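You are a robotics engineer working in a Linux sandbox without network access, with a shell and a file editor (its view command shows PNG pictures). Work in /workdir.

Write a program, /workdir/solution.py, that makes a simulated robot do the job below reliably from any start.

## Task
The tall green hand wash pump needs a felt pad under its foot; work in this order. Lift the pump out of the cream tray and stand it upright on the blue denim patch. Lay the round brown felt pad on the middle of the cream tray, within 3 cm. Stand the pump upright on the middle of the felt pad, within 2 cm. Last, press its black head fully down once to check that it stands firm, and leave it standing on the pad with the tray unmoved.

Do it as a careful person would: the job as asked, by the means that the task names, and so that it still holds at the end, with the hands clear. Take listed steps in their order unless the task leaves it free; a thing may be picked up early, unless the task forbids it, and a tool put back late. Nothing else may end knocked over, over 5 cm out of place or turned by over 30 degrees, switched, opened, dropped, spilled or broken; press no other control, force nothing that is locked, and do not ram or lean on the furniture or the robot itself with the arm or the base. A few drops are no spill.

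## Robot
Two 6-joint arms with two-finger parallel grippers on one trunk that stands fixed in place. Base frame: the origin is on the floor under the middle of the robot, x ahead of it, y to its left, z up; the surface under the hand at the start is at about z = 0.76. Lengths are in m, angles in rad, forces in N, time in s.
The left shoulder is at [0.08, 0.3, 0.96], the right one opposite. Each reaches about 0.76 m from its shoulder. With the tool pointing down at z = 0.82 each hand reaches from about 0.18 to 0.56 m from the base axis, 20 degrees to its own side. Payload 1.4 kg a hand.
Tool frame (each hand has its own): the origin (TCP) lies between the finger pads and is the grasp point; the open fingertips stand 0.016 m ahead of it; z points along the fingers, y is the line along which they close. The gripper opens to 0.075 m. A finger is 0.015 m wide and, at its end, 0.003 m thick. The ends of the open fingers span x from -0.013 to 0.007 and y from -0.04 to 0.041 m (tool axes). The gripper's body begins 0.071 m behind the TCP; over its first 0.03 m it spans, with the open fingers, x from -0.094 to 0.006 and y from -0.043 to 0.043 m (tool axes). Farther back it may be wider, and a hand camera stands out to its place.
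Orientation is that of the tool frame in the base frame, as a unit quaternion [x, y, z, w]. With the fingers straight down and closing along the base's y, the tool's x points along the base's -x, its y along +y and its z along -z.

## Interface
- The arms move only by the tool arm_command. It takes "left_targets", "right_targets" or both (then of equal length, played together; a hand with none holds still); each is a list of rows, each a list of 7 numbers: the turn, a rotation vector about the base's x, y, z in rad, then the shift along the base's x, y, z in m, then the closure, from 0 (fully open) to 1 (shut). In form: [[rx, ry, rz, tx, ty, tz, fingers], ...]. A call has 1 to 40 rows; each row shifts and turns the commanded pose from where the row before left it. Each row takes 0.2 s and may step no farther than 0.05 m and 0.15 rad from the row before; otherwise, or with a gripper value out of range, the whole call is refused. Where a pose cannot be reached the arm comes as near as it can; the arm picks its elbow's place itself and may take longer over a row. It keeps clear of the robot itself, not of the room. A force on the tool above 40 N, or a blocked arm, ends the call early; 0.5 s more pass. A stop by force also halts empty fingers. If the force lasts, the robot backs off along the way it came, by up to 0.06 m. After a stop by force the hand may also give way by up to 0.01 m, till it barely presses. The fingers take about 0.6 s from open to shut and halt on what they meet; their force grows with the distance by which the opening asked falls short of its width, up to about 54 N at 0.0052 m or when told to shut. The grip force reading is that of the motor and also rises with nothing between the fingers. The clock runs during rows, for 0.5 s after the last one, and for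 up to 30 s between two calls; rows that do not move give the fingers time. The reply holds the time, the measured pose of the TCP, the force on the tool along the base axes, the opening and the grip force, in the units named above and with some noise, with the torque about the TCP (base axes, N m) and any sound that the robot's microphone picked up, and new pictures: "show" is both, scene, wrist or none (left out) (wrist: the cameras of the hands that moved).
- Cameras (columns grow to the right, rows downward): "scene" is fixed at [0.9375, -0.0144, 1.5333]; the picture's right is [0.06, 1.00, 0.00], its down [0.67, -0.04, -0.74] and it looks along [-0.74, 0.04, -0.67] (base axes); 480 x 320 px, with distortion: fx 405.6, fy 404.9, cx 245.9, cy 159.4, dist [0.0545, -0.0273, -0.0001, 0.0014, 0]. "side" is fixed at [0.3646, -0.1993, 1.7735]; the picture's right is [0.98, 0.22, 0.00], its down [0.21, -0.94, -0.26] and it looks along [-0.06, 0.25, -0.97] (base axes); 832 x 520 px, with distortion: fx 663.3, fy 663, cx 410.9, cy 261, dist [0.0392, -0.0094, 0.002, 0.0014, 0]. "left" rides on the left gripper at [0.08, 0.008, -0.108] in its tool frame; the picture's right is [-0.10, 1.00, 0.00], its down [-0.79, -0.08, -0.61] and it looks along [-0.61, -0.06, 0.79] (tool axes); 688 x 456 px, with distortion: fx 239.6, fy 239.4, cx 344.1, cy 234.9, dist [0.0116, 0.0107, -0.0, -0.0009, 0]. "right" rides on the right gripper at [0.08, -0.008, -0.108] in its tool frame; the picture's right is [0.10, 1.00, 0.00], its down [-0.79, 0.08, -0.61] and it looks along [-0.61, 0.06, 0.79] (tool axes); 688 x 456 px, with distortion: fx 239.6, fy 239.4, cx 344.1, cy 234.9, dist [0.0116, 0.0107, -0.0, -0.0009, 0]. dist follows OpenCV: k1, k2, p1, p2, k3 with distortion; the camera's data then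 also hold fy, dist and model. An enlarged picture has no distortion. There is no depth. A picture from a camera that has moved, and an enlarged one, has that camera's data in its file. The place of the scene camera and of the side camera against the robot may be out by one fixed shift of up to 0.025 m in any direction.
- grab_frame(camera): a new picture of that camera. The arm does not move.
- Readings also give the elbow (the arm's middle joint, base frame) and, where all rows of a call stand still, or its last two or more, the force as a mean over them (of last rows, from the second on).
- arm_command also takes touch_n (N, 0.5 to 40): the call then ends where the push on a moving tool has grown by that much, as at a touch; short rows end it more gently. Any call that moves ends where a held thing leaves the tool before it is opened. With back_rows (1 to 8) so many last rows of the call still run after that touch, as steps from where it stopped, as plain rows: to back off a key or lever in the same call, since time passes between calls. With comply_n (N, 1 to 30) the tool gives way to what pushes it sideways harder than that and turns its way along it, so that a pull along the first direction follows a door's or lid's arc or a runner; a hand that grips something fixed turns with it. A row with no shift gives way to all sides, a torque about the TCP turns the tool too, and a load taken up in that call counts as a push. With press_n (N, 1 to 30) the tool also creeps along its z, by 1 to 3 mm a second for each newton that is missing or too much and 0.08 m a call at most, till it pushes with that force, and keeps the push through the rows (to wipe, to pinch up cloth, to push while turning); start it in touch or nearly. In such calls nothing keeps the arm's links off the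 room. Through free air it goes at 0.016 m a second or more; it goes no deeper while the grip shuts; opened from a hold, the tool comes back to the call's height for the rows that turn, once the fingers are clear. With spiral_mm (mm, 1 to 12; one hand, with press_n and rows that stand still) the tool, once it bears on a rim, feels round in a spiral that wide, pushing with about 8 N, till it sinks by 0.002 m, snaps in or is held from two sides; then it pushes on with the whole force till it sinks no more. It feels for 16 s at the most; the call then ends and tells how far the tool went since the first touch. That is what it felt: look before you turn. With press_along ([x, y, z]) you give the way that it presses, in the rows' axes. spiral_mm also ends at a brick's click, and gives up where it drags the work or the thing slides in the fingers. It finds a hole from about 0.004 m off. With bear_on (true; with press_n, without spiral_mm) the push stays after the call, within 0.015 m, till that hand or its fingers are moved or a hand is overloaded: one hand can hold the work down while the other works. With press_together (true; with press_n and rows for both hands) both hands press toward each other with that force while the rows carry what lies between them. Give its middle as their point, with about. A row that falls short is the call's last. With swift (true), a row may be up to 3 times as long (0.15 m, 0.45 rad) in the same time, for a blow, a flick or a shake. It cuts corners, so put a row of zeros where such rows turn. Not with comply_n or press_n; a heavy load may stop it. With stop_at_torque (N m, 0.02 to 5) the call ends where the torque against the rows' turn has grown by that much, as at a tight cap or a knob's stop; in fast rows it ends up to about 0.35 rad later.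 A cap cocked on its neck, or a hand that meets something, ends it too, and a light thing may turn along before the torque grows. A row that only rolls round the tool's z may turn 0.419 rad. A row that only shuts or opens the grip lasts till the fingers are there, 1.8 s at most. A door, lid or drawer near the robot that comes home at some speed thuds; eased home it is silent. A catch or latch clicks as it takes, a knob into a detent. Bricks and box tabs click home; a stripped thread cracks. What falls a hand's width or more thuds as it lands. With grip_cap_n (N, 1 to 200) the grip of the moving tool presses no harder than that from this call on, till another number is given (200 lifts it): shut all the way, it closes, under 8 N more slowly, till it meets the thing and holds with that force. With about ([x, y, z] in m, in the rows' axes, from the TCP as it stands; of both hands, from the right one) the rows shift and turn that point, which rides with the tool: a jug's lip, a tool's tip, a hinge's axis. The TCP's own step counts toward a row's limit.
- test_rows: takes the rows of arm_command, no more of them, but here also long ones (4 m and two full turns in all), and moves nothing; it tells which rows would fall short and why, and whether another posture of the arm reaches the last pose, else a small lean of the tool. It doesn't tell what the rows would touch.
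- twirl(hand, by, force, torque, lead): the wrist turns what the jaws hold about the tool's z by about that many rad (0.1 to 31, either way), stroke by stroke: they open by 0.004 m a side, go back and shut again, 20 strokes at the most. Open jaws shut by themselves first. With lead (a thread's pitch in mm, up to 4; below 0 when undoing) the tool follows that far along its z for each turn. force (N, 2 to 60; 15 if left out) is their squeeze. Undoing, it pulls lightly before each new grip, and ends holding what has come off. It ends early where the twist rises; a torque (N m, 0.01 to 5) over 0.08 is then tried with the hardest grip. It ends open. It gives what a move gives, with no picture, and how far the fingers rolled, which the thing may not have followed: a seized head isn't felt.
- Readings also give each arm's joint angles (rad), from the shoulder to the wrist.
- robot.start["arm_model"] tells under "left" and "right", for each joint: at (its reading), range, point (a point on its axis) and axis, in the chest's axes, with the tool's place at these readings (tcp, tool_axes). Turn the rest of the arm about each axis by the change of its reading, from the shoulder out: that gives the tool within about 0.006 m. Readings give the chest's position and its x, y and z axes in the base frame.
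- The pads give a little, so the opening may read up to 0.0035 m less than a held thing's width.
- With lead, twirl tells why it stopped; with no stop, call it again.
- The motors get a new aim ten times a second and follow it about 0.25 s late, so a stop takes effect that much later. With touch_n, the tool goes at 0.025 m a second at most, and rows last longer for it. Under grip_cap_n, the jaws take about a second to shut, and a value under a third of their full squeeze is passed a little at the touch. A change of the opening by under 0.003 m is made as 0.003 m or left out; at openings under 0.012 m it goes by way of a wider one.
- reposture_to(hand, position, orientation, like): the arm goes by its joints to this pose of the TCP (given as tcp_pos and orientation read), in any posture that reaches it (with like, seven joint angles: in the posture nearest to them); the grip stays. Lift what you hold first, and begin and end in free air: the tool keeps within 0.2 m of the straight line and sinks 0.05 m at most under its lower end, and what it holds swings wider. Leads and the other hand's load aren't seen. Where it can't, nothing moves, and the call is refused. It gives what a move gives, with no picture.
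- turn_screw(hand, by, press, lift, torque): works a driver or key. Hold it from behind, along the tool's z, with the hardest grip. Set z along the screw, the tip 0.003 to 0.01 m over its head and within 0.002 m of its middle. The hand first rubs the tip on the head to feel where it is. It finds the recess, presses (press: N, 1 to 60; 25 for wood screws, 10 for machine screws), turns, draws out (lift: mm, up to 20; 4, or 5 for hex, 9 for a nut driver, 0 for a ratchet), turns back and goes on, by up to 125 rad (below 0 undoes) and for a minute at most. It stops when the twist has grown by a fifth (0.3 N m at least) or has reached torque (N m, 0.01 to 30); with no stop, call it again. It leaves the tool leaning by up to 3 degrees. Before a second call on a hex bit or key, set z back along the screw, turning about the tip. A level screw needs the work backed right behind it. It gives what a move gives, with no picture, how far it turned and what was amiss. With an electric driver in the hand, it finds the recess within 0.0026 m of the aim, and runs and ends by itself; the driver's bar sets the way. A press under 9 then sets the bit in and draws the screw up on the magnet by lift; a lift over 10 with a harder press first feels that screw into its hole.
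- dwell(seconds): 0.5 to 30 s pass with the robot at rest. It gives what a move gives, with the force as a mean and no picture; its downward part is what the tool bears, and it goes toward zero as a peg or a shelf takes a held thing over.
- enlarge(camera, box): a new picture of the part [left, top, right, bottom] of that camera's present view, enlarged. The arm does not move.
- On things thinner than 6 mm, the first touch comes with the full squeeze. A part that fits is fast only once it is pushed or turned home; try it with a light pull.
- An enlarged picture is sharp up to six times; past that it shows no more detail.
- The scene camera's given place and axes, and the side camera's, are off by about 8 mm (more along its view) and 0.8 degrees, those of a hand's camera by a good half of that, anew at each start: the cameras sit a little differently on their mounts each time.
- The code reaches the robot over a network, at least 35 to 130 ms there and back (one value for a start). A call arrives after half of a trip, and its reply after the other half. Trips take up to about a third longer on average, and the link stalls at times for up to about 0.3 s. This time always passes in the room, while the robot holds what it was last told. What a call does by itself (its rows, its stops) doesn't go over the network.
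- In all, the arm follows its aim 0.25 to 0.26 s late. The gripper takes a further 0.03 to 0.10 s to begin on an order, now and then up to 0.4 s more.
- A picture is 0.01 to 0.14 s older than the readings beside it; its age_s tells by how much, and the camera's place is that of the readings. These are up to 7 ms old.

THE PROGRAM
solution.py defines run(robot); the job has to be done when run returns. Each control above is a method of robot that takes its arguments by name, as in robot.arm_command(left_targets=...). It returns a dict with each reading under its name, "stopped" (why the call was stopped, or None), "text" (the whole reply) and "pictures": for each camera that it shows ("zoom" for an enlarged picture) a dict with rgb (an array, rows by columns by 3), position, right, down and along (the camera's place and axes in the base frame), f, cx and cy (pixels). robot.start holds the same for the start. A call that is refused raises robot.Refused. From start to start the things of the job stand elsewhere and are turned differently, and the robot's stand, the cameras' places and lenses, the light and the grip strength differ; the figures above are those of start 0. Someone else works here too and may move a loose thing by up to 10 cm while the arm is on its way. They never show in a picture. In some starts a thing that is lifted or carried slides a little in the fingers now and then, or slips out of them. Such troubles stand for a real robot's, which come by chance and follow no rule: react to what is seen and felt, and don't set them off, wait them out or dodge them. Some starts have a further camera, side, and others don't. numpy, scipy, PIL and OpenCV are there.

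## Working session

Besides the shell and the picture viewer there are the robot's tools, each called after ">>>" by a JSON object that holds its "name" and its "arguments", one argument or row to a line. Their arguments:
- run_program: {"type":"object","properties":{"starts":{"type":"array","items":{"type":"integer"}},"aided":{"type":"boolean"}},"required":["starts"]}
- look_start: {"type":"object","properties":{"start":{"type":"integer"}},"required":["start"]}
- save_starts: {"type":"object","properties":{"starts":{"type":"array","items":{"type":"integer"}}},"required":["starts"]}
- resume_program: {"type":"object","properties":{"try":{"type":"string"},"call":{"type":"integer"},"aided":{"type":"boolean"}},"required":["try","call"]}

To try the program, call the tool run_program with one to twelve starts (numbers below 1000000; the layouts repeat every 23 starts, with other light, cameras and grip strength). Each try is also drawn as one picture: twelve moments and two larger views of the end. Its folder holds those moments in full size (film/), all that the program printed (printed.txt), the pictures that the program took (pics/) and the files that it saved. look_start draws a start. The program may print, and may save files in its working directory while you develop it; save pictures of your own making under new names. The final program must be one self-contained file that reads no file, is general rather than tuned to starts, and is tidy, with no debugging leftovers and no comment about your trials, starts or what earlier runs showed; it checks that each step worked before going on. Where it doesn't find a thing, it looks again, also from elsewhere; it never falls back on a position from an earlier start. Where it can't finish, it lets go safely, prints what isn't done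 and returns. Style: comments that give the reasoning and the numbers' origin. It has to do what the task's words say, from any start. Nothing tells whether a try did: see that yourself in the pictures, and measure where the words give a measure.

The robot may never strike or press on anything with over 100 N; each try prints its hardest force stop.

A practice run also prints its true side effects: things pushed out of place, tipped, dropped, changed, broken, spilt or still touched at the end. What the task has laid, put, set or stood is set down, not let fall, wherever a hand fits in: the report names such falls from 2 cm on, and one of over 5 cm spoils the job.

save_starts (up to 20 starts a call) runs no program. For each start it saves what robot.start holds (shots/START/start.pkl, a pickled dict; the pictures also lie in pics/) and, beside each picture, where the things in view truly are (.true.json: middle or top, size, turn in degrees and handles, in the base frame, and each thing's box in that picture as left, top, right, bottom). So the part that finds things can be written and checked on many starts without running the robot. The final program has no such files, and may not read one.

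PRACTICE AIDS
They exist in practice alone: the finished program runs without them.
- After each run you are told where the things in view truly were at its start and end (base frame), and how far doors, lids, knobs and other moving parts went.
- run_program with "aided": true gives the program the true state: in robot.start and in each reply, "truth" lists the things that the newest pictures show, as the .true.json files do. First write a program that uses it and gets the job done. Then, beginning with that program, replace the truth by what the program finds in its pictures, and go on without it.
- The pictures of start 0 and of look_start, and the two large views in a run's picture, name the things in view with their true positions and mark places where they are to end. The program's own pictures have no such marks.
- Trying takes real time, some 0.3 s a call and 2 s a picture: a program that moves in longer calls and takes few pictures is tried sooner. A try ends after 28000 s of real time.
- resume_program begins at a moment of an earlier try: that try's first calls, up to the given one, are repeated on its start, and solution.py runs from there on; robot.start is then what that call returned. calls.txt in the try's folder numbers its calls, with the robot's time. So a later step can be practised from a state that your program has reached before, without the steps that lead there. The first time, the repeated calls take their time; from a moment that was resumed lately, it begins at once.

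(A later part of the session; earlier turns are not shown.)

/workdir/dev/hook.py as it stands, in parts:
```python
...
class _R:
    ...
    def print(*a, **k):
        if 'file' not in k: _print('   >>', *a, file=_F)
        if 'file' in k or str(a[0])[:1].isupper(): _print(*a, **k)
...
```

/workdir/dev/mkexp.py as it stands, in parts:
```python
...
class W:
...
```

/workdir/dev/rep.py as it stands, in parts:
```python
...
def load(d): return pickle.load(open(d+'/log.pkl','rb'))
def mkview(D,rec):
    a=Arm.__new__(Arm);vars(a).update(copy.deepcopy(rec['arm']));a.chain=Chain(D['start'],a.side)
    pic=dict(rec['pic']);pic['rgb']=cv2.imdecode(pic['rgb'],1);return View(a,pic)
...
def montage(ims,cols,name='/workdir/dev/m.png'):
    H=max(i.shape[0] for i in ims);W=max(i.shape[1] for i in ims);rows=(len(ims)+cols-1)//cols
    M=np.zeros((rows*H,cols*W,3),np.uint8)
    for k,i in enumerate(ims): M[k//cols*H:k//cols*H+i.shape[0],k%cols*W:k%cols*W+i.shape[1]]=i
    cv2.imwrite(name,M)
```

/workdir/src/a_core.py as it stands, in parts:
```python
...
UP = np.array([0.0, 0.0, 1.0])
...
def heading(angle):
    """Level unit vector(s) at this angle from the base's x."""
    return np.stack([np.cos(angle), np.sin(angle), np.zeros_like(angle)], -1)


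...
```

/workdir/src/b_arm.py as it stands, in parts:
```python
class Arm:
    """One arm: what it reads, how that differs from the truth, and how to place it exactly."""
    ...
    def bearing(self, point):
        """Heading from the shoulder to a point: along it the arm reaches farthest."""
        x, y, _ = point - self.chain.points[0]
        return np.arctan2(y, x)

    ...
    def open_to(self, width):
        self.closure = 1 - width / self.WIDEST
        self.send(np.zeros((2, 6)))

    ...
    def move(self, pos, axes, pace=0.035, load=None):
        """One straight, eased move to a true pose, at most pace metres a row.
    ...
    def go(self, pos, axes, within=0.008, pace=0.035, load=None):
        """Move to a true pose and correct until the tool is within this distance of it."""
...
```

```bash
cd /workdir; cat runs/011_start17/printed.txt; n=$(grep -n ">> spy" runs/011_start17/trace.txt | head -1 | cut -d: -f1); sed -n "$((n-3)),\$p" runs/011_start17/trace.txt | cut -c1-170 | head -110
```

```text
Setback: the left camera can't see the held pump
Setback: the pump isn't on the middle of the pad
Setback: the pump isn't standing upright on the pad
Setback: can't see the pump
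Setback: can't see the pump
Not done: pump_to_pad
calls 263 pics 73 time 308.9
157 r mv [-0.6 -2.6 -1.9] at [383.3  45.7 889.3] err [-1.1  0.3 -1.2] [-0.2 -0.2 -0. ] F [ 1.7  1.4 -2.1] w 45.2
158 PIC left pump [0.409, 0.041, 0.859] 1 pad [0.424, 0.044, 0.766] 0 head  -0.0 tray [0.431, 0.043, 0.777] 0 denim [0.432, -0.218, 0.763] None
     locate Pump 0.84/64 [412.8  34.8 786. ] tilt [1.9 2. ] moved [-16.1  -4.6  -0.8] dtcp [ 0. -0.  0.] [-0. -0.  0.]
   >> spy [-16.8  -4.7  18. ] [ 28.2 -12.4  -0.8] [1.9 2. ]
== set_down
159 r mv [13.3  1.1 -2.2] at [396.   44.6 885.3] err [-0.6 -2.2 -1.7] [-0.4  0.2 -0.3] F [-1.8 -1.  -0.6] w 45.2
160 r mv [ 0.6  2.2 -8.3] at [397.8  47.4 878.4] err [1.2 0.6 1.3] [ 0.4 -0.4  0.2] F [-0.4  0.6  0.3] w 45.2
161 r mv [ 0.  0. -2.] at [397.6  47.5 876.2] err [-0.2  0.1 -0.2] [-0.1  0.2  0.1] F [-0.3  0.2  0.1] w 45.2
162 r mv [ 0.  0. -2.] at [398.1  47.8 875.4] err [0.4 0.3 1.3] [ 0.2 -0.2 -0.1] F [-0.7  0.7  0.6] w 45.2
163 r mv [ 0.  0. -2.] at [398.2  48.2 874. ] err [0.1 0.3 0.6] [ 0.2 -0.2 -0. ] F [ 1.5  2.4 -0.6] w 45.2
164 r mv [ 0.  0. -2.] at [398.6  48.8 873.7] err [0.4 0.7 1.7] [ 0.1 -0.1  0.1] F [0.2 0.4 0.7] w 45.2
165 r mv [ 0.  0. -2.] at [398.9  49.4 873.7] err [0.3 0.6 2. ] [ 0.2 -0.3 -0.1] F [-0.1 -0.2  1.9] w 45.2
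166 PIC left pump [0.426, 0.046, 0.844] 3 pad [0.426, 0.046, 0.766] 3 head  -0.0 tray [0.431, 0.043, 0.777] 0 denim [0.432, -0.218, 0.763] None
     locate Pump 0.87/66 [434.3  43.2 768.3] tilt [ 0.5 -1.6] moved [ 0.6 -0.6  0.3] dtcp [-0.  0. -0.] [ 0.  0. -0.]
   >> spy [4.7 3.7 0.3] [ 28.8 -12.9  -3.3] [ 0.5 -1.6]
167 r mv [ 0.  0. 10.] at [397.2  47.1 875.5] err [-1.7 -2.3 -8.2] [-0.7  0.8  0.2] F [-0.3  0.5 -4.7] w 45.2
== set_down
168 r mv [-3.9  1.4 14. ] at [393.   49.  888.8] err [-0.3  0.5 -0.7] [ 0.   0.3 -0.2] F [ 0.3 -0.6 -5.6] w 45.2
169 r mv [ 0.3 -0.5 -9.3] at [392.8  49.  883.3] err [-0.4  0.5  3.9] [ 0.4 -0.1  0.2] F [-2.2 -2.3  1.6] w 45.2
170 r mv [ 0.  0. -2.] at [393.   48.3 881.4] err [ 0.2 -0.7  0.1] [-0.1  0.2 -0. ] F [-0.1  0.1 -0.4] w 45.2
171 r mv [ 0.  0. -2.] at [393.1  47.9 878.4] err [ 0.  -0.4 -0.9] [-0.2  0.1 -0.1] F [-1.1 -1.1 -0.3] w 45.2
172 r mv [ 0.  0. -2.] at [392.4  48.2 877.3] err [-0.7  0.2  0.8] [ 0.1 -0.1  0.1] F [-0.1  0.6 -0.3] w 45.2
173 r mv [ 0.  0. -2.] at [392.9  48.  875.3] err [ 0.5 -0.2 -0. ] [0. 0. 0.] F [ 0.9 -0.1  0.1] w 45.2
174 r mv [ 0.  0. -2.] at [393.4  48.3 874.3] err [0.5 0.3 1.1] [ 0. -0.  0.] F [-0.5  0.2  0.3] w 45.2
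175 r mv [ 0.  0. -2.] at [393.8  48.8 874.1] err [0.4 0.5 1.8] [ 0.2 -0.3 -0.2] F [-0.5 -0.3  1.2] w 45.2
176 PIC left pump [0.42, 0.046, 0.844] 3 pad [0.424, 0.044, 0.766] 3 head  -0.0 tray [0.431, 0.043, 0.777] 0 denim [0.432, -0.218, 0.763] None
     locate Pump 0.84/64 [429.5  41.6 768.2] tilt [ 0.5 -1.1] moved [-1.2  0.8  0.2] dtcp [-0.  0. -0.] [ 0.  0. -0.]
   >> spy [-0.1  2.   0.2] [ 27.6 -12.2  -3.8] [ 0.5 -1.1]
== let_go
177 r mv [0. 0. 0.] at [392.6  48.7 872.3] err [-1.2 -0.1 -1.8] [0.2 0.  0.3] F [-0.8  0.9  3.7] w 45.2
178 r grip 0.00 w 74.9 0.1 at [391.6  47.7 870.3]
== back_off
179 r mv [-38.  -39.8   5. ] at [354.    7.7 870. ] err [ 0.4 -0.3 -5.3] [-1.   0.3  0. ] F [ 2.8  2.3 -1.7] w 74.9
180 r mv [-38.3 -39.6  30.3] at [316.6 -31.  900.4] err [0.9 0.9 0.1] [ 0.2  0.1 -0.2] F [ 2.   4.1 -0.5] w 74.9
181 PIC left pump [0.432, 0.05, 0.844] 1 pad [0.431, 0.046, 0.766] 0 head  -0.0 tray [0.431, 0.043, 0.777] 0 denim [0.432, -0.218, 0.763] None
     locate Pump 0.80/61 [438.9  45.7 768.2] tilt [0. 0.] moved [9.4 6.1 0.2] dtcp [-0.  0. -0.] [ 0.  0. -0.]
   >> onpad [9.4 6.1 0.2]
   >> Setback: the pump isn't on the middle of the pad
== free_hands
182 r grip 0.00 w 74.9 0.0 at [316.6 -31.  900.4]
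182 r mv [0. 0. 0.] at [316.6 -31.  900.4] err [0. 0. 0.] [0. 0. 0.] F [ 0.9  3.7 -0.6] w 74.9
183 r grip 0.00 w 74.9 0.1 at [316.6 -31.1 900.2]
== back_off
184 r mv [-38.  -39.8   5. ] at [278.1 -71.8 906.5] err [-0.5 -0.9  1.2] [-0.1 -0.  -0.1] F [0.9 3.8 0.3] w 74.9
185 r mv [-37.5 -38.9  23.8] at [ 242.6 -109.6  937.9] err [1.9 1.1 7.7] [ 1.  -0.7 -0.1] F [0.6 3.7 2. ] w 74.9
186 r mv [-1.9 -1.1 -7.7] at [ 237.6 -113.   921.6] err [-3.1 -2.4 -8.6] [-1.   1.  -0.1] F [ 1.7 -0.6  2.1] w 74.9
187 r mv [3.1 2.4 8.6] at [ 242.  -110.3  930.8] err [1.3 0.3 0.6] [ 0.  -0.2  0.3] F [-0.4 -0.2 -2.4] w 74.9
188 l mv [ 0.   0.  22.2] at [273.2 153.1 992.1] err [-0.3  0.8 -2.9] [0.1 0.1 0.3] F [-2.3  1.3 -1.7] w 74.9
189 l grip 0.00 w 74.9 0.1 at [273.2 153.1 992.1]
== pump_to_pad
== grasp_pump
== find
190 PIC right pump [0.432, 0.05, 0.844] 1 pad [0.431, 0.046, 0.766] 0 head  -0.0 tray [0.431, 0.043, 0.777] 0 denim [0.432, -0.218, 0.763] None
     locate Pump 0.82/62 [403.5  53.4 768. ] tilt [-0.  0.] moved [ 2.9 -0.7  0. ] dtcp [-0.4  0.1 -0.4] [ 0.   0.2 -0. ]
191 r mv [ 0.   0.  54.6] at [ 241.4 -110.5  980.2] err [-0.3 -0.2 -4.8] [-0.3  0.4  0. ] F [ 2.2 -0.4 -1.2] w 74.9
192 r mv [85.4 85.   4.8] at [327.5 -26.7 988.2] err [ 0.6 -1.2  3.2] [ 0.2 -0.1  0.1] F [-2.7 -2.4 -1.7] w 74.9
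193 r mv [ -0.6   1.2 -85.2] at [326.7 -21.9 905.4] err [-0.2  3.6  2.4] [ 0.4 -0.4 -0.1] F [ 0.  -1.3  1.6] w 74.9
194 PIC right pump [0.432, 0.05, 0.844] 1 pad [0.431, 0.046, 0.766] 0 head  -0.0 tray [0.431, 0.043, 0.777] 0 denim [0.432, -0.218, 0.763] None
     locate Pump 0.91/69 [405.8  57.5 768. ] tilt [ 0. -0.] moved [2.3 4.1 0. ] dtcp [ 0.2 -0.6 -0.9] [-0.3 -0.1  0.1]
195 r mv [ 40.7  40.5 -31.5] at [367.9  15.  872.5] err [ 0.3 -3.  -0.6] [-0.3  0.2 -0.3] F [-2.4 -1.6  0.3] w 74.9
196 PIC right pump [0.432, 0.05, 0.844] 1 pad [0.431, 0.046, 0.766] 0 head  -0.0 tray [0.431, 0.043, 0.777] 0 denim [0.432, -0.218, 0.763] None
     locate Pump 0.93/71 [406.8  56.3 768. ] tilt [ 0. -0.] moved [ 1.  -1.2  0. ] dtcp [ 0.1 -0.  -0.5] [-0.1  0.   0. ]
197 r mv [38.8 41.4  1.1] at [406.1  56.1 875.6] err [-0.7 -0.2  2.6] [ 0.4 -0.1  0.1] F [-1.3 -1.8  1.6] w 74.9
198 PIC right pump [0.432, 0.05, 0.844] 1 pad [0.431, 0.046, 0.766] 0 head  -0.0 tray [0.431, 0.043, 0.777] 0 denim [0.432, -0.218, 0.763] None
     locate Pump 0.96/64 [406.6  55.9 768. ] tilt [ 0. -0.] moved [-0.2 -0.4  0. ] dtcp [-0.2 -0.7 -0.3] [-0.3  0.1 -0. ]
199 r mv [ 0.7  0.5 -2.3] at [407.8  56.6 873.3] err [1.3 0.6 0.3] [-0.1 -0.2 -0.3] F [-0.7 -2.8  0.7] w 74.9
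200 r grip 1.00 w 45.2 36.2 at [407.9  56.7 873.2]
201 PIC right pump [0.432, 0.05, 0.843] 1 pad [0.431, 0.046, 0.766] 1 head  -0.0 tray [0.431, 0.043, 0.777] 0 denim [0.432, -0.218, 0.763] None
     fit Pump 0.94/51 [406.8  56.  768.1] tilt [-0.1 -0.2] moved [0.2 0.1 0. ]
     fit Pump 0.88/44 [406.9  56.3 760.6] tilt [-0.3 -0.5] moved [0.4 0.3 4.5]
     fit Pump 0.78/42 [407.   56.2 744. ] tilt [-0.2 -0.3] moved [ 0.4  0.3 -0. ]
== carry
202 r mv [ 0.2  0.4 43.9] at [409.3  58.2 914.7] err [ 1.2  1.2 -2.4] [ 0.1 -0.3  0.1] F [ 0.2  0.  -4. ] w 45.2
203 PIC right pump [0.432, 0.051, 0.883] 1 pad [0.426, 0.042, 0.766] 0 head  -0.0 tray [0.431, 0.043, 0.777] 0 denim [0.432, -0.218, 0.763] None
     fit Pump 0.93/50 [408.4  57.4 809.3] tilt [-0.2  0. ] moved [-0.2 -0.1 -0.3]
     fit Pump 0.88/45 [408.3  57.1 802. ] tilt [-0.4  0. ] moved [-0.3 -0.3  4.4]
     fit Pump 0.81/43 [408.3  57.  786.3] tilt [-0.3  0.1] moved [-0.3 -0.5  0.7]
204 r mv [  3.  -70.3   2.7] at [410.7 -10.8 917.8] err [-1.6  1.2  0.3] [-0.2  0.1  0.7] F [ 2.7  3.9 -3.1] w 45.2
205 PIC right pump [0.432, -0.015, 0.887] 1 pad [0.426, 0.042, 0.766] 0 head  -0.0 tray [0.431, 0.043, 0.777] 0 denim [0.432, -0.218, 0.763] None
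     fit Pump 0.91/49 [409.1 -11.8 812.3] tilt [0.  0.2] moved [-0.   0.1 -0.1]
     fit Pump 0.84/43 [409.  -11.9 804.8] tilt [0.  0.2] moved [-0.2  0.   4.5]
     fit Pump 0.83/43 [408.8 -12.2 788.8] tilt [0.1 0.3] moved [-0.3 -0.2  0.5]
== pad_off_middle
== watch
206 l mv [ -0.7   0.4 -22.1] at [272.1 153.3 970.6] err [-0.4 -0.2  0.6] [-0.2  0.2 -0.2] F [ 1.4 -2.2  0.3] w 74.9
== find
207 PIC left pump [0.432, -0.015, 0.887] 1 pad [0.426, 0.042, 0.766] 0 head  -0.0 tray [0.431, 0.043, 0.777] 0 denim [0.432, -0.218, 0.763] None
     locate Pad 1.00/32 [432.1  36.5 763.5] tilt [ 0. -0.] moved [ 2.5 -3.  -0.1] dtcp [ 0.1 -0.1  0.3] [-0. -0. -0.]
     locate Tray 0.79/74 [435.1  41.3 760.5] tilt [-0.   0.1] moved [-2.2  1.2  0.3] dtcp [ 0.2  0.9 -1.2] [ 0.3 -0.1 -0.2]
== carry
208 r mv [-0.  -0.4 -0.2] at [408.9 -10.3 917.9] err [-1.7  0.9  0.4] [0.2 0.1 0.2] F [ 5.9  3.2 -2.3] w 45.2
209 PIC right pump [0.431, -0.016, 0.887] 1 pad [0.426, 0.042, 0.766] 0 head  -0.0 tray [0.431, 0.043, 0.777] 0 denim [0.432, -0.218, 0.763] None
     fit Pump 0.91/49 [407.1 -10.5 812.3] tilt [ 0.1 -0.3] moved [-0.3  0.1 -0. ]
     fit Pump 0.86/43 [407.  -10.5 805.1] tilt [ 0.1 -0.3] moved [-0.3  0.1  4.7]
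     fit Pump 0.83/43 [406.8 -10.7 789. ] tilt [ 0.2 -0.1] moved [-0.5 -0.1  0.7]
210 r mv [-4.7 63.2 -0.3] at [405.2  52.9 920.5] err [1.1 0.1 2.9] [ 0.5 -0.6 -0.3] F [-1.3 -3.2 -2.4] w 45.2
211 PIC right pump [0.428, 0.046, 0.89] 0 pad [0.426, 0.042, 0.766] 0 head  -0.0 tray [0.431, 0.043, 0.777] 0 denim [0.432, -0.218, 0.763] None
     fit Pump 0.91/49 [404.8  52.1 814.8] tilt [-0.8 -0.2] moved [ 0.1 -0.7 -0.1]
     fit Pump 0.86/44 [404.9  52.1 805.9] tilt [-0.8 -0.2] moved [ 0.1 -0.7  3. ]
     fit Pump 0.79/42 [405.   52.  791.7] tilt [-0.7 -0.1] moved [ 0.2 -0.8  0.8]
212 r mv [ -0.8   0.1 -23. ] at [404.9  52.4 899.1] err [ 0.5 -0.7  1.6] [-0.1  0.2 -0.3] F [-0.8 -0.7  0.2] w 45.2
213 PIC left pump [0.426, 0.047, 0.869] 1 pad [0.426, 0.042, 0.766] 0 head  -0.0 tray [0.431, 0.043, 0.777] 0 denim [0.432, -0.218, 0.763] None
     locate Pump 0.79/60 [428.6  45.5 795. ] tilt [1.6 0.8] moved [-1.8  6.5  5.4] dtcp [-0.  0. -0.] [ 0.  0. -0.]
   >> spy [-1.6  5.7 27. ] [25.8 -5.6  1.5] [1.6 0.8]
== set_down
214 r mv [ -1.4  -7.3 -11. ] at [403.3  43.8 888.2] err [-0.3 -1.3  0. ] [-0.1  0.1  0. ] F [-0.6  1.   0.2] w 45.2
215 r mv [  0.3   1.3 -10. ] at [403.3  46.7 877.9] err [-0.3  1.6 -0.3] [-0.2 -0.1 -0. ] F [ 1.  -0.5 -0.5] w 45.2
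216 r mv [ 0.  0. -2.] at [403.8  46.2 875.4] err [ 0.5 -0.5 -0.5] [-0.1  0.2 -0. ] F [-1.3 -1.2  0.1] w 45.2
217 r mv [ 0.  0. -2.] at [404.4  46.8 874.7] err [0.5 0.7 1.3] [ 0.3 -0.2 -0. ] F [-0.1  1.  -0.4] w 45.2
218 r mv [ 0.  0. -2.] at [404.8  47.8 874.5] err [0.5 1.  1.8] [ 0.2 -0.2  0.1] F [ 0.3 -0.6 -0.7] w 45.2
```

```bash
cd /workdir; cat dev/mkexp.py; ls dev; cat dev/e.py; cat dev/rep.py; python3 - <<'E'
import pickle
D=pickle.load(open('runs/011_start17/log.pkl','rb'))
for i in (157,165,175,180):
    n,k,r=D['log'][i]
    print(i+1,n,[t for t in r['truth'] if 'pump' in t['name'] or 'pad' in t['name']])
E
```

```text
import sys,pickle
D=pickle.load(open(sys.argv[1]+'/log.pkl','rb'));S=D['start']
s=''.join(open(f'/workdir/src/{f}.py').read()+'\n\n' for f in ('a_core','b_arm','c_vision'))
s+='MODEL=%r\n'%{k:S[k] for k in ('arm_model','chest position')}
s+='''
np.set_printoptions(precision=1,suppress=True,linewidth=200)
class W:
    def __init__(s,r): s.r=r; s.start={**r.start,**MODEL}; s.last=r.start
    def __getattr__(s,n):
        def f(**k):
            s.last=getattr(s.r,n)(**k); return s.last
        return f
def head(r):
    t={t['name']:t for t in r.grab_frame(camera='right')['truth']}
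    return t['hand wash pump head']['now'],t['hand wash pump']['centre'],t['hand wash pump']['tilt']
'''
s+=open(sys.argv[2]).read()
open('/workdir/solution.py','w').write(s)
an1.py
an2.py
base.py
cal1.py
calib0.py
cams.pkl
dbg_02.png
dbg_04.png
dbg_05.png
dbg_06.png
dbg_07.png
dbg_12.png
dbg_13.png
dbg_14.png
e1.py
e2.py
ex1.py
ex2.py
f2.py
feat.py
fing.py
fing2.py
hook.py
kin.py
m.png
m_left.png
m_scene.png
m_side.png
mkexp.py
mont.py
mp.py
off.py
rep.py
st_left.npy
st_right.npy
stiff.py
summ.py
t1.py
t2.py
t3.py
t4.py
t5.py
t6.py
t7.py
tips.py
vis0.py
"""offline replay helpers for runs with the hook's log.pkl"""
import pickle,sys,glob,os
for f in ('a_core','b_arm','c_vision'): exec(compile(open(f'/workdir/src/{f}.py').read(),f,'exec'),globals())
np.set_printoptions(precision=1,suppress=True,linewidth=200)
def load(d): return pickle.load(open(d+'/log.pkl','rb'))
def mkview(D,rec):
    a=Arm.__new__(Arm);vars(a).update(copy.deepcopy(rec['arm']));a.chain=Chain(D['start'],a.side)
    pic=dict(rec['pic']);pic['rgb']=cv2.imdecode(pic['rgb'],1);return View(a,pic)
def rec(D,n): return [r for r in D['views'] if r['n']==n][-1]
def draw(view, things, sc=2):
    im = np.clip(view.rgb - 12, 0, 255).astype(np.uint8)[..., ::-1].copy()
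    im = cv2.resize(im, None, fx=sc, fy=sc, interpolation=cv2.INTER_CUBIC)
    T = lambda a: tuple(np.clip((a + .5) * sc - .5, -99, 9999).round().astype(int).tolist())
    for t in things:
        _, px, n, cues = t.outline(view); o, w = view.edges(px, n, cues, 2); sh = t.visible(view, px)
        for a, oo, ww, s in zip(px, o, w, sh):
            if s: cv2.circle(im, T(a), 1, (255, 0, 0) if ww > 0 and abs(oo) < 1.2 else (0, 0, 255), -1)
    return im
def montage(ims,cols,name='/workdir/dev/m.png'):
    H=max(i.shape[0] for i in ims);W=max(i.shape[1] for i in ims);rows=(len(ims)+cols-1)//cols
    M=np.zeros((rows*H,cols*W,3),np.uint8)
    for k,i in enumerate(ims): M[k//cols*H:k//cols*H+i.shape[0],k%cols*W:k%cols*W+i.shape[1]]=i
    cv2.imwrite(name,M)
158 grab_frame [{'name': 'hand wash pump', 'centre': [0.409, 0.041, 0.859], 'size': [0.047, 0.047, 0.152], 'yaw': 102.0, 'tilt': 1, 'foot_top_z': [0.782, 0.936]}, {'name': 'felt pad', 'centre': [0.424, 0.044, 0.766], 'size': [0.028, 0.028, 0.004], 'yaw': 34.0, 'tilt': 0, 'foot_top_z': [0.764, 0.768]}, {'name': 'hand wash pump head', 'centre': [0.417, 0.044, 0.958], 'handles': [[0.41, 0.043, 0.965]], 'moves': 'slides', 'axis': [-0.01, -0.02, -1.0], 'now': -0.0, 'shut_open': [0.0, 0.013]}]
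166 grab_frame [{'name': 'hand wash pump', 'centre': [0.426, 0.046, 0.844], 'size': [0.047, 0.047, 0.152], 'yaw': 101.0, 'tilt': 3, 'foot_top_z': [0.767, 0.922]}, {'name': 'felt pad', 'centre': [0.426, 0.046, 0.766], 'size': [0.028, 0.028, 0.004], 'yaw': 34.0, 'tilt': 3, 'foot_top_z': [0.763, 0.769]}, {'name': 'hand wash pump head', 'centre': [0.428, 0.045, 0.944], 'handles': [[0.421, 0.043, 0.95]], 'moves': 'slides', 'axis': [0.04, 0.03, -1.0], 'now': -0.0, 'shut_open': [0.0, 0.013]}]
176 grab_frame [{'name': 'hand wash pump', 'centre': [0.42, 0.046, 0.844], 'size': [0.047, 0.047, 0.152], 'yaw': 101.0, 'tilt': 3, 'foot_top_z': [0.767, 0.921]}, {'name': 'felt pad', 'centre': [0.424, 0.044, 0.766], 'size': [0.028, 0.028, 0.004], 'yaw': 34.0, 'tilt': 3, 'foot_top_z': [0.763, 0.769]}, {'name': 'hand wash pump head', 'centre': [0.422, 0.046, 0.944], 'handles': [[0.415, 0.044, 0.95]], 'moves': 'slides', 'axis': [0.05, 0.01, -1.0], 'now': -0.0, 'shut_open': [0.0, 0.013]}]
181 grab_frame [{'name': 'hand wash pump', 'centre': [0.432, 0.05, 0.844], 'size': [0.047, 0.047, 0.152], 'yaw': 102.0, 'tilt': 1, 'foot_top_z': [0.767, 0.92]}, {'name': 'felt pad', 'centre': [0.431, 0.046, 0.766], 'size': [0.028, 0.028, 0.004], 'yaw': 35.0, 'tilt': 0, 'foot_top_z': [0.764, 0.768]}, {'name': 'hand wash pump head', 'centre': [0.44, 0.052, 0.943], 'handles': [[0.433, 0.05, 0.95]], 'moves': 'slides', 'axis': [-0.01, -0.01, -1.0], 'now': -0.0, 'shut_open': [0.0, 0.013]}]cat: dev/e.py: No such file or directory
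```

```bash
cd /workdir; cat > dev/e3.py <<'E'
def T(r,tag,a):
    p=r.grab_frame(camera='left')
    t={t['name']:t for t in p['truth']}
    ax=np.array(t['hand wash pump head']['axis']);c=np.array(t['hand wash pump']['centre'])
    print(tag,'foot',(c+0.076*ax)*1000,'tilt',-ax[:2]*57.3,'pad',np.array(t['felt pad']['centre'])*1000,'tray',np.array(t['guest tray']['centre'][:2])*1000,'tcp',a.pos*1000,'w',round(a.width*1000,1),np.array(p.get('right_contact_force',[0])))
def run(robot):
    r=W(robot);a=Arm(r,'right');a.closure=1.0;a.load=2.7;a.play=np.zeros(6)
    T(r,'start',a)
    r.dwell(seconds=2);T(r,'wait',a)
    a.move(*a.pose,0.01,load=1.3);T(r,'half',a)
    a.move(*a.pose,0.01,load=0);T(r,'zero',a)
    r.dwell(seconds=2);T(r,'wait',a)
    a.open_to(0.052);T(r,'open52',a)
    r.dwell(seconds=2);T(r,'wait',a)
    a.open_to(0.075);T(r,'open',a)
    r.dwell(seconds=5);T(r,'wait',a)
E
python3 dev/mkexp.py runs/011_start17 dev/e3.py; sed -n 170,180p runs/011_start17/calls.txt | cut -c1-150
```

```text
170 207.6 s arm_command
171 208.7 s arm_command
172 209.6 s arm_command
173 210.6 s arm_command
174 211.5 s arm_command
175 212.5 s arm_command
176 212.5 s grab_frame
177 214.6 s arm_command
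178 215.8 s arm_command
179 217.7 s arm_command
180 219.1 s arm_command
```

>>> {"name": "resume_program", "arguments": {
  "try": "011_start17",
  "call": 175,
  "aided": true
}}

```text
start 17: the program ran to its end; ended at 232 s after 17 calls; force stops 0; side effects: none; picture: runs/012_start17/film.png
truly, at the start (base frame, m): hand wash pump middle [0.435, 0.05, 0.84], turned 90.0 degrees; denim patch middle [0.432, -0.218, 0.763], its own corners [[0.519, -0.27, 0.763], [0.505, -0.153, 0.765], [0.348, -0.168, 0.763], [0.362, -0.285, 0.763]], 100% lying open; felt pad middle [0.381, 0.285, 0.762], turned 72.0 degrees; guest tray middle [0.435, 0.05, 0.777], turned 90.0 degrees; hand wash pump head middle [0.442, 0.05, 0.939], slid to -0.0 (shut 0.0, open 0.013); red wool cake middle [0.406, 0.4, 0.79], turned -90.0 degrees; sewing machine sew key middle [0.586, -0.398, 0.925], slid to -0.0 (shut 0.0, open 0.002); sewing machine foot lifter middle [0.626, -0.353, 0.943], turned to 40.0 degrees (shut 0.0, open 40.0); sewing machine presser foot middle [0.628, -0.398, 0.852], slid to 0.016 (shut 0.0, open 0.016); wool winder crank middle [0.479, 0.56, 0.829], turned to 0.0 degrees (shut 0.0, open 180.0); wool winder spindle middle [0.536, 0.56, 0.873], turned to 0.0 degrees (shut 0.0, open 90.0); white bobbin middle [0.686, -0.22, 0.766], turned 90.0 degrees; blue thread spool middle [0.666, -0.14, 0.781], turned 90.0 degrees; sewing machine middle [0.626, -0.53, 0.899], turned -90.0 degrees; brass thimble middle [0.626, -0.06, 0.771], turned 90.0 degrees; button press ram middle [0.701, 0.129, 0.937], slid to 0.0 (shut 0.0, open 0.076)
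truly, at the end (base frame, m): hand wash pump middle [0.426, 0.048, 0.844], turned 99.0 degrees; denim patch middle [0.432, -0.218, 0.763], its own corners [[0.519, -0.27, 0.763], [0.505, -0.153, 0.765], [0.348, -0.168, 0.763], [0.362, -0.285, 0.763]], 100% lying open; felt pad middle [0.425, 0.045, 0.766], turned 34.0 degrees; guest tray middle [0.431, 0.043, 0.777], turned 90.0 degrees; hand wash pump head middle [0.433, 0.05, 0.943], slid to -0.0 (shut 0.0, open 0.013); brass thimble middle [0.626, -0.06, 0.771], turned 90.0 degrees; button press ram middle [0.701, 0.129, 0.937], slid to 0.0 (shut 0.0, open 0.076); button press lever middle [0.629, 0.098, 1.082], turned to 0.0 degrees (shut 0.0, open 66.0); blue thread spool middle [0.666, -0.14, 0.781], turned 90.0 degrees; red wool cake middle [0.406, 0.4, 0.79], turned -90.0 degrees; white bobbin middle [0.686, -0.22, 0.766], turned 90.0 degrees; bobbin winder switch middle [0.798, -0.16, 0.78], turned to -7.0 degrees (shut -7.0, open 7.0)
truly, parts that move: hand wash pump head slides from 0 (shut) to 13 (open) mm: -0 at the start, -0 to -0 on the way, -0 at the end; sewing machine sew key slides from 0 (shut) to 2 (open) mm: -0 at the start, -0 to -0 on the way, -0 at the end; sewing machine foot lifter turns from 0 (shut) to 40 (open) degrees: 40 at the start, 40 to 40 on the way, 40 at the end; sewing machine presser foot slides from 0 (shut) to 16 (open) mm: 16 at the start, 16 to 16 on the way, 16 at the end; wool winder crank turns from 0 (shut) to 180 (open) degrees: 0 at the start, 0 to 0 on the way, 0 at the end; wool winder spindle turns from 0 (shut) to 90 (open) degrees: 0 at the start, 0 to 0 on the way, 0 at the end; button press ram slides from 0 (shut) to 76 (open) mm: 0 at the start, 0 to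 0 on the way, 0 at the end; button press lever turns from 0 (shut) to 66 (open) degrees: 0 at the start, 0 to 0 on the way, 0 at the end
start foot [423.8  46.8 768. ] tilt [-2.9 -0.6] pad [424.  44. 766.] tray [431.  43.] tcp [409.6  57.5 901.3] w 45.2 [0]
wait foot [423.8  46.8 768. ] tilt [-2.9 -0.6] pad [425.  44. 766.] tray [431.  43.] tcp [409.6  57.5 901.3] w 45.2 [0]
half foot [424.6  47.5 768. ] tilt [-3.4 -1.1] pad [425.  45. 766.] tray [431.  43.] tcp [408.9  57.6 900.7] w 45.2 [0]
zero foot [424.6  47.5 768. ] tilt [-3.4 -1.1] pad [425.  45. 766.] tray [431.  43.] tcp [408.3  58.  900. ] w 45.2 [0]
wait foot [424.6  47.5 768. ] tilt [-3.4 -1.1] pad [425.  45. 766.] tray [431.  43.] tcp [408.3  58.  900. ] w 45.2 [0]
open52 foot [425.  47. 768.] tilt [-0. -0.] pad [425.  45. 766.] tray [431.  43.] tcp [408.1  56.9 897.1] w 52.3 [0]
wait foot [425.2  47.2 768. ] tilt [0.6 0.6] pad [425.  45. 766.] tray [431.  43.] tcp [408.1  56.9 897.1] w 52.3 [0]
open foot [425.2  47.2 768. ] tilt [0.6 0.6] pad [425.  45. 766.] tray [431.  43.] tcp [407.8  56.3 896.2] w 74.9 [0]
wait foot [425.2  47.2 768. ] tilt [0.6 0.6] pad [425.  45. 766.] tray [431.  43.] tcp [407.8  56.3 896.2] w 74.9 [0]
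```

```bash
cd /workdir; python3 - <<'E'
s=open('dev/e3.py').read()
s=s[:s.index("    T(r,'start',a)")]+'''    T(r,'start',a)
    a.move(*a.pose,0.01,load=0);T(r,'zero',a)
    a.open_to(0.075);T(r,'open',a)
    for k in range(4): r.dwell(seconds=0.5);T(r,'wait',a)
    pos,ax=a.pose
    a.go(pos+0.005*UP-0.055*heading(a.bearing(pos)),ax,0.01,0.015);T(r,'back',a)
'''
open('dev/e4.py','w').write(s)
E
python3 dev/mkexp.py runs/011_start17 dev/e4.py
```

```text
(no output)
```

>>> {"name": "resume_program", "arguments": {
  "try": "011_start17",
  "call": 175,
  "aided": true
}}

```text
start 17: the program crashed; ended at 213 s after 1 calls; force stops 0; side effects: hand wash is still touched; picture: runs/013_start17/film.png
truly, at the start (base frame, m): hand wash pump middle [0.435, 0.05, 0.84], turned 90.0 degrees; denim patch middle [0.432, -0.218, 0.763], its own corners [[0.519, -0.27, 0.763], [0.505, -0.153, 0.765], [0.348, -0.168, 0.763], [0.362, -0.285, 0.763]], 100% lying open; felt pad middle [0.381, 0.285, 0.762], turned 72.0 degrees; guest tray middle [0.435, 0.05, 0.777], turned 90.0 degrees; hand wash pump head middle [0.442, 0.05, 0.939], slid to -0.0 (shut 0.0, open 0.013); red wool cake middle [0.406, 0.4, 0.79], turned -90.0 degrees; sewing machine sew key middle [0.586, -0.398, 0.925], slid to -0.0 (shut 0.0, open 0.002); sewing machine foot lifter middle [0.626, -0.353, 0.943], turned to 40.0 degrees (shut 0.0, open 40.0); sewing machine presser foot middle [0.628, -0.398, 0.852], slid to 0.016 (shut 0.0, open 0.016); wool winder crank middle [0.479, 0.56, 0.829], turned to 0.0 degrees (shut 0.0, open 180.0); wool winder spindle middle [0.536, 0.56, 0.873], turned to 0.0 degrees (shut 0.0, open 90.0); white bobbin middle [0.686, -0.22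, 0.766], turned 90.0 degrees; blue thread spool middle [0.666, -0.14, 0.781], turned 90.0 degrees; sewing machine middle [0.626, -0.53, 0.899], turned -90.0 degrees; brass thimble middle [0.626, -0.06, 0.771], turned 90.0 degrees; button press ram middle [0.701, 0.129, 0.937], slid to 0.0 (shut 0.0, open 0.076)
truly, at the end (base frame, m): hand wash pump middle [0.42, 0.046, 0.844], turned 101.0 degrees; denim patch middle [0.432, -0.218, 0.763], its own corners [[0.519, -0.27, 0.763], [0.505, -0.153, 0.765], [0.348, -0.168, 0.763], [0.362, -0.285, 0.763]], 100% lying open; guest tray middle [0.431, 0.043, 0.777], turned 90.0 degrees; hand wash pump head middle [0.422, 0.046, 0.944], slid to -0.0 (shut 0.0, open 0.013); brass thimble middle [0.626, -0.06, 0.771], turned 90.0 degrees; button press ram middle [0.701, 0.129, 0.937], slid to 0.0 (shut 0.0, open 0.076); button press lever middle [0.629, 0.098, 1.082], turned to 0.0 degrees (shut 0.0, open 66.0); blue thread spool middle [0.666, -0.14, 0.781], turned 90.0 degrees; red wool cake middle [0.406, 0.4, 0.79], turned -90.0 degrees; white bobbin middle [0.686, -0.22, 0.766], turned 90.0 degrees; bobbin winder switch middle [0.798, -0.16, 0.78], turned to -7.0 degrees (shut -7.0, open 7.0)
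truly, parts that move: hand wash pump head slides from 0 (shut) to 13 (open) mm: -0 at the start, -0 to -0 on the way, -0 at the end; sewing machine sew key slides from 0 (shut) to 2 (open) mm: -0 at the start, -0 to -0 on the way, -0 at the end; sewing machine foot lifter turns from 0 (shut) to 40 (open) degrees: 40 at the start, 40 to 40 on the way, 40 at the end; sewing machine presser foot slides from 0 (shut) to 16 (open) mm: 16 at the start, 16 to 16 on the way, 16 at the end; wool winder crank turns from 0 (shut) to 180 (open) degrees: 0 at the start, 0 to 0 on the way, 0 at the end; wool winder spindle turns from 0 (shut) to 90 (open) degrees: 0 at the start, 0 to 0 on the way, 0 at the end; button press ram slides from 0 (shut) to 76 (open) mm: 0 at the start, 0 to 0 on the way, 0 at the end; button press lever turns from 0 (shut) to 66 (open) degrees: 0 at the start, 0 to 0 on the way, 0 at the end
Traceback (most recent call last):
  File "solution.py", line 599, in run
    T(r,'start',a)
    ~^^^^^^^^^^^^^
  File "solution.py", line 596, in T
    print(tag,'foot',(c+0.076*ax)*1000,'tilt',-ax[:2]*57.3,'pad',np.array(t['felt pad']['centre'])*1000,'tray',np.array(t['guest tray']['centre'][:2])*1000,'tcp',a.pos*1000,'w',round(a.width*1000,1),np.array(p.get('right_contact_force',[0])))
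                                                                          ~^^^^^^^^^^^^
KeyError: 'felt pad'
```

```bash
cd /workdir; sed -i "s/np.array(t\['felt pad'\]\['centre'\])/np.array(t.get('felt pad',{'centre':[0]})['centre'])/" dev/e3.py dev/e4.py; python3 dev/mkexp.py runs/011_start17 dev/e4.py
```

```text
(no output)
```

>>> {"name": "resume_program", "arguments": {
  "try": "011_start17",
  "call": 175,
  "aided": true
}}

```text
start 17: the program ran to its end; ended at 223 s after 16 calls; force stops 0; side effects: none; picture: runs/014_start17/film.png
truly, at the start (base frame, m): hand wash pump middle [0.435, 0.05, 0.84], turned 90.0 degrees; denim patch middle [0.432, -0.218, 0.763], its own corners [[0.519, -0.27, 0.763], [0.505, -0.153, 0.765], [0.348, -0.168, 0.763], [0.362, -0.285, 0.763]], 100% lying open; felt pad middle [0.381, 0.285, 0.762], turned 72.0 degrees; guest tray middle [0.435, 0.05, 0.777], turned 90.0 degrees; hand wash pump head middle [0.442, 0.05, 0.939], slid to -0.0 (shut 0.0, open 0.013); red wool cake middle [0.406, 0.4, 0.79], turned -90.0 degrees; sewing machine sew key middle [0.586, -0.398, 0.925], slid to -0.0 (shut 0.0, open 0.002); sewing machine foot lifter middle [0.626, -0.353, 0.943], turned to 40.0 degrees (shut 0.0, open 40.0); sewing machine presser foot middle [0.628, -0.398, 0.852], slid to 0.016 (shut 0.0, open 0.016); wool winder crank middle [0.479, 0.56, 0.829], turned to 0.0 degrees (shut 0.0, open 180.0); wool winder spindle middle [0.536, 0.56, 0.873], turned to 0.0 degrees (shut 0.0, open 90.0); white bobbin middle [0.686, -0.22, 0.766], turned 90.0 degrees; blue thread spool middle [0.666, -0.14, 0.781], turned 90.0 degrees; sewing machine middle [0.626, -0.53, 0.899], turned -90.0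 degrees; brass thimble middle [0.626, -0.06, 0.771], turned 90.0 degrees; button press ram middle [0.701, 0.129, 0.937], slid to 0.0 (shut 0.0, open 0.076)
truly, at the end (base frame, m): hand wash pump middle [0.431, 0.049, 0.844], turned 101.0 degrees; denim patch middle [0.432, -0.218, 0.763], its own corners [[0.519, -0.27, 0.763], [0.505, -0.153, 0.765], [0.348, -0.168, 0.763], [0.362, -0.285, 0.763]], 100% lying open; felt pad middle [0.43, 0.045, 0.766], turned 35.0 degrees; guest tray middle [0.431, 0.043, 0.777], turned 90.0 degrees; hand wash pump head middle [0.439, 0.05, 0.943], slid to -0.0 (shut 0.0, open 0.013); brass thimble middle [0.626, -0.06, 0.771], turned 90.0 degrees; red wool cake middle [0.406, 0.4, 0.79], turned -90.0 degrees; blue thread spool middle [0.666, -0.14, 0.781], turned 90.0 degrees; button press lever middle [0.629, 0.098, 1.082], turned to 0.0 degrees (shut 0.0, open 66.0); button press ram middle [0.701, 0.129, 0.937], slid to 0.0 (shut 0.0, open 0.076); white bobbin middle [0.686, -0.22, 0.766], turned 90.0 degrees; sewing machine foot lifter middle [0.626, -0.353, 0.943], turned to 40.0 degrees (shut 0.0, open 40.0)
truly, parts that move: hand wash pump head slides from 0 (shut) to 13 (open) mm: -0 at the start, -0 to -0 on the way, -0 at the end; sewing machine sew key slides from 0 (shut) to 2 (open) mm: -0 at the start, -0 to -0 on the way, -0 at the end; sewing machine foot lifter turns from 0 (shut) to 40 (open) degrees: 40 at the start, 40 to 40 on the way, 40 at the end; sewing machine presser foot slides from 0 (shut) to 16 (open) mm: 16 at the start, 16 to 16 on the way, 16 at the end; wool winder crank turns from 0 (shut) to 180 (open) degrees: 0 at the start, 0 to 0 on the way, 0 at the end; wool winder spindle turns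 from 0 (shut) to 90 (open) degrees: 0 at the start, 0 to 0 on the way, 0 at the end; button press ram slides from 0 (shut) to 76 (open) mm: 0 at the start, 0 to 0 on the way, 0 at the end; button press lever turns from 0 (shut) to 66 (open) degrees: 0 at the start, 0 to 0 on the way, 0 at the end
start foot [423.8  46.8 768. ] tilt [-2.9 -0.6] pad [0] tray [431.  43.] tcp [409.6  57.5 901.3] w 45.2 [0]
zero foot [424.6  47.5 768. ] tilt [-3.4 -1.1] pad [0] tray [431.  43.] tcp [408.3  57.5 899.9] w 45.2 [0]
open foot [431.  48. 768.] tilt [-0. -0.] pad [0] tray [431.  43.] tcp [407.6  56.7 897.9] w 74.9 [0]
wait foot [430.2  48.2 768. ] tilt [0.6 0.6] pad [0] tray [431.  43.] tcp [407.6  56.7 897.9] w 74.9 [0]
wait foot [430.2  48.2 768. ] tilt [0.6 0.6] pad [0] tray [431.  43.] tcp [407.6  56.7 897.9] w 74.9 [0]
wait foot [430.2  48.2 768. ] tilt [0.6 0.6] pad [0] tray [431.  43.] tcp [407.6  56.7 897.9] w 74.9 [0]
wait foot [430.2  48.2 768. ] tilt [0.6 0.6] pad [0] tray [431.  43.] tcp [407.6  56.7 897.9] w 74.9 [0]
back foot [430.2  48.2 768. ] tilt [0.6 0.6] pad [0] tray [431.  43.] tcp [370.   15.9 902.1] w 74.9 [0]
```

```bash
cd /workdir; cat > dev/t8.py <<'E'
exec(open('/workdir/dev/rep.py').read())
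ims=[]
for run in ('011_start0','011_start8','011_start13','011_start17'):
    D=load('runs/'+run);k=0
    for r in D['views']:
        if r['side']=='right' and r['calls'] and r['calls'][0][:2]==('fit','Pump'):
            k+=1
            if k in (1,3,5,8):
                v=mkview(D,r); im=np.clip(v.rgb-12,0,255).astype(np.uint8)[...,::-1][190:340,280:410]
                ims.append(cv2.resize(np.ascontiguousarray(im),None,fx=1.6,fy=1.6,interpolation=cv2.INTER_CUBIC))
montage(ims,8)
E
python3 dev/t8.py
```

```text
(no output)
```

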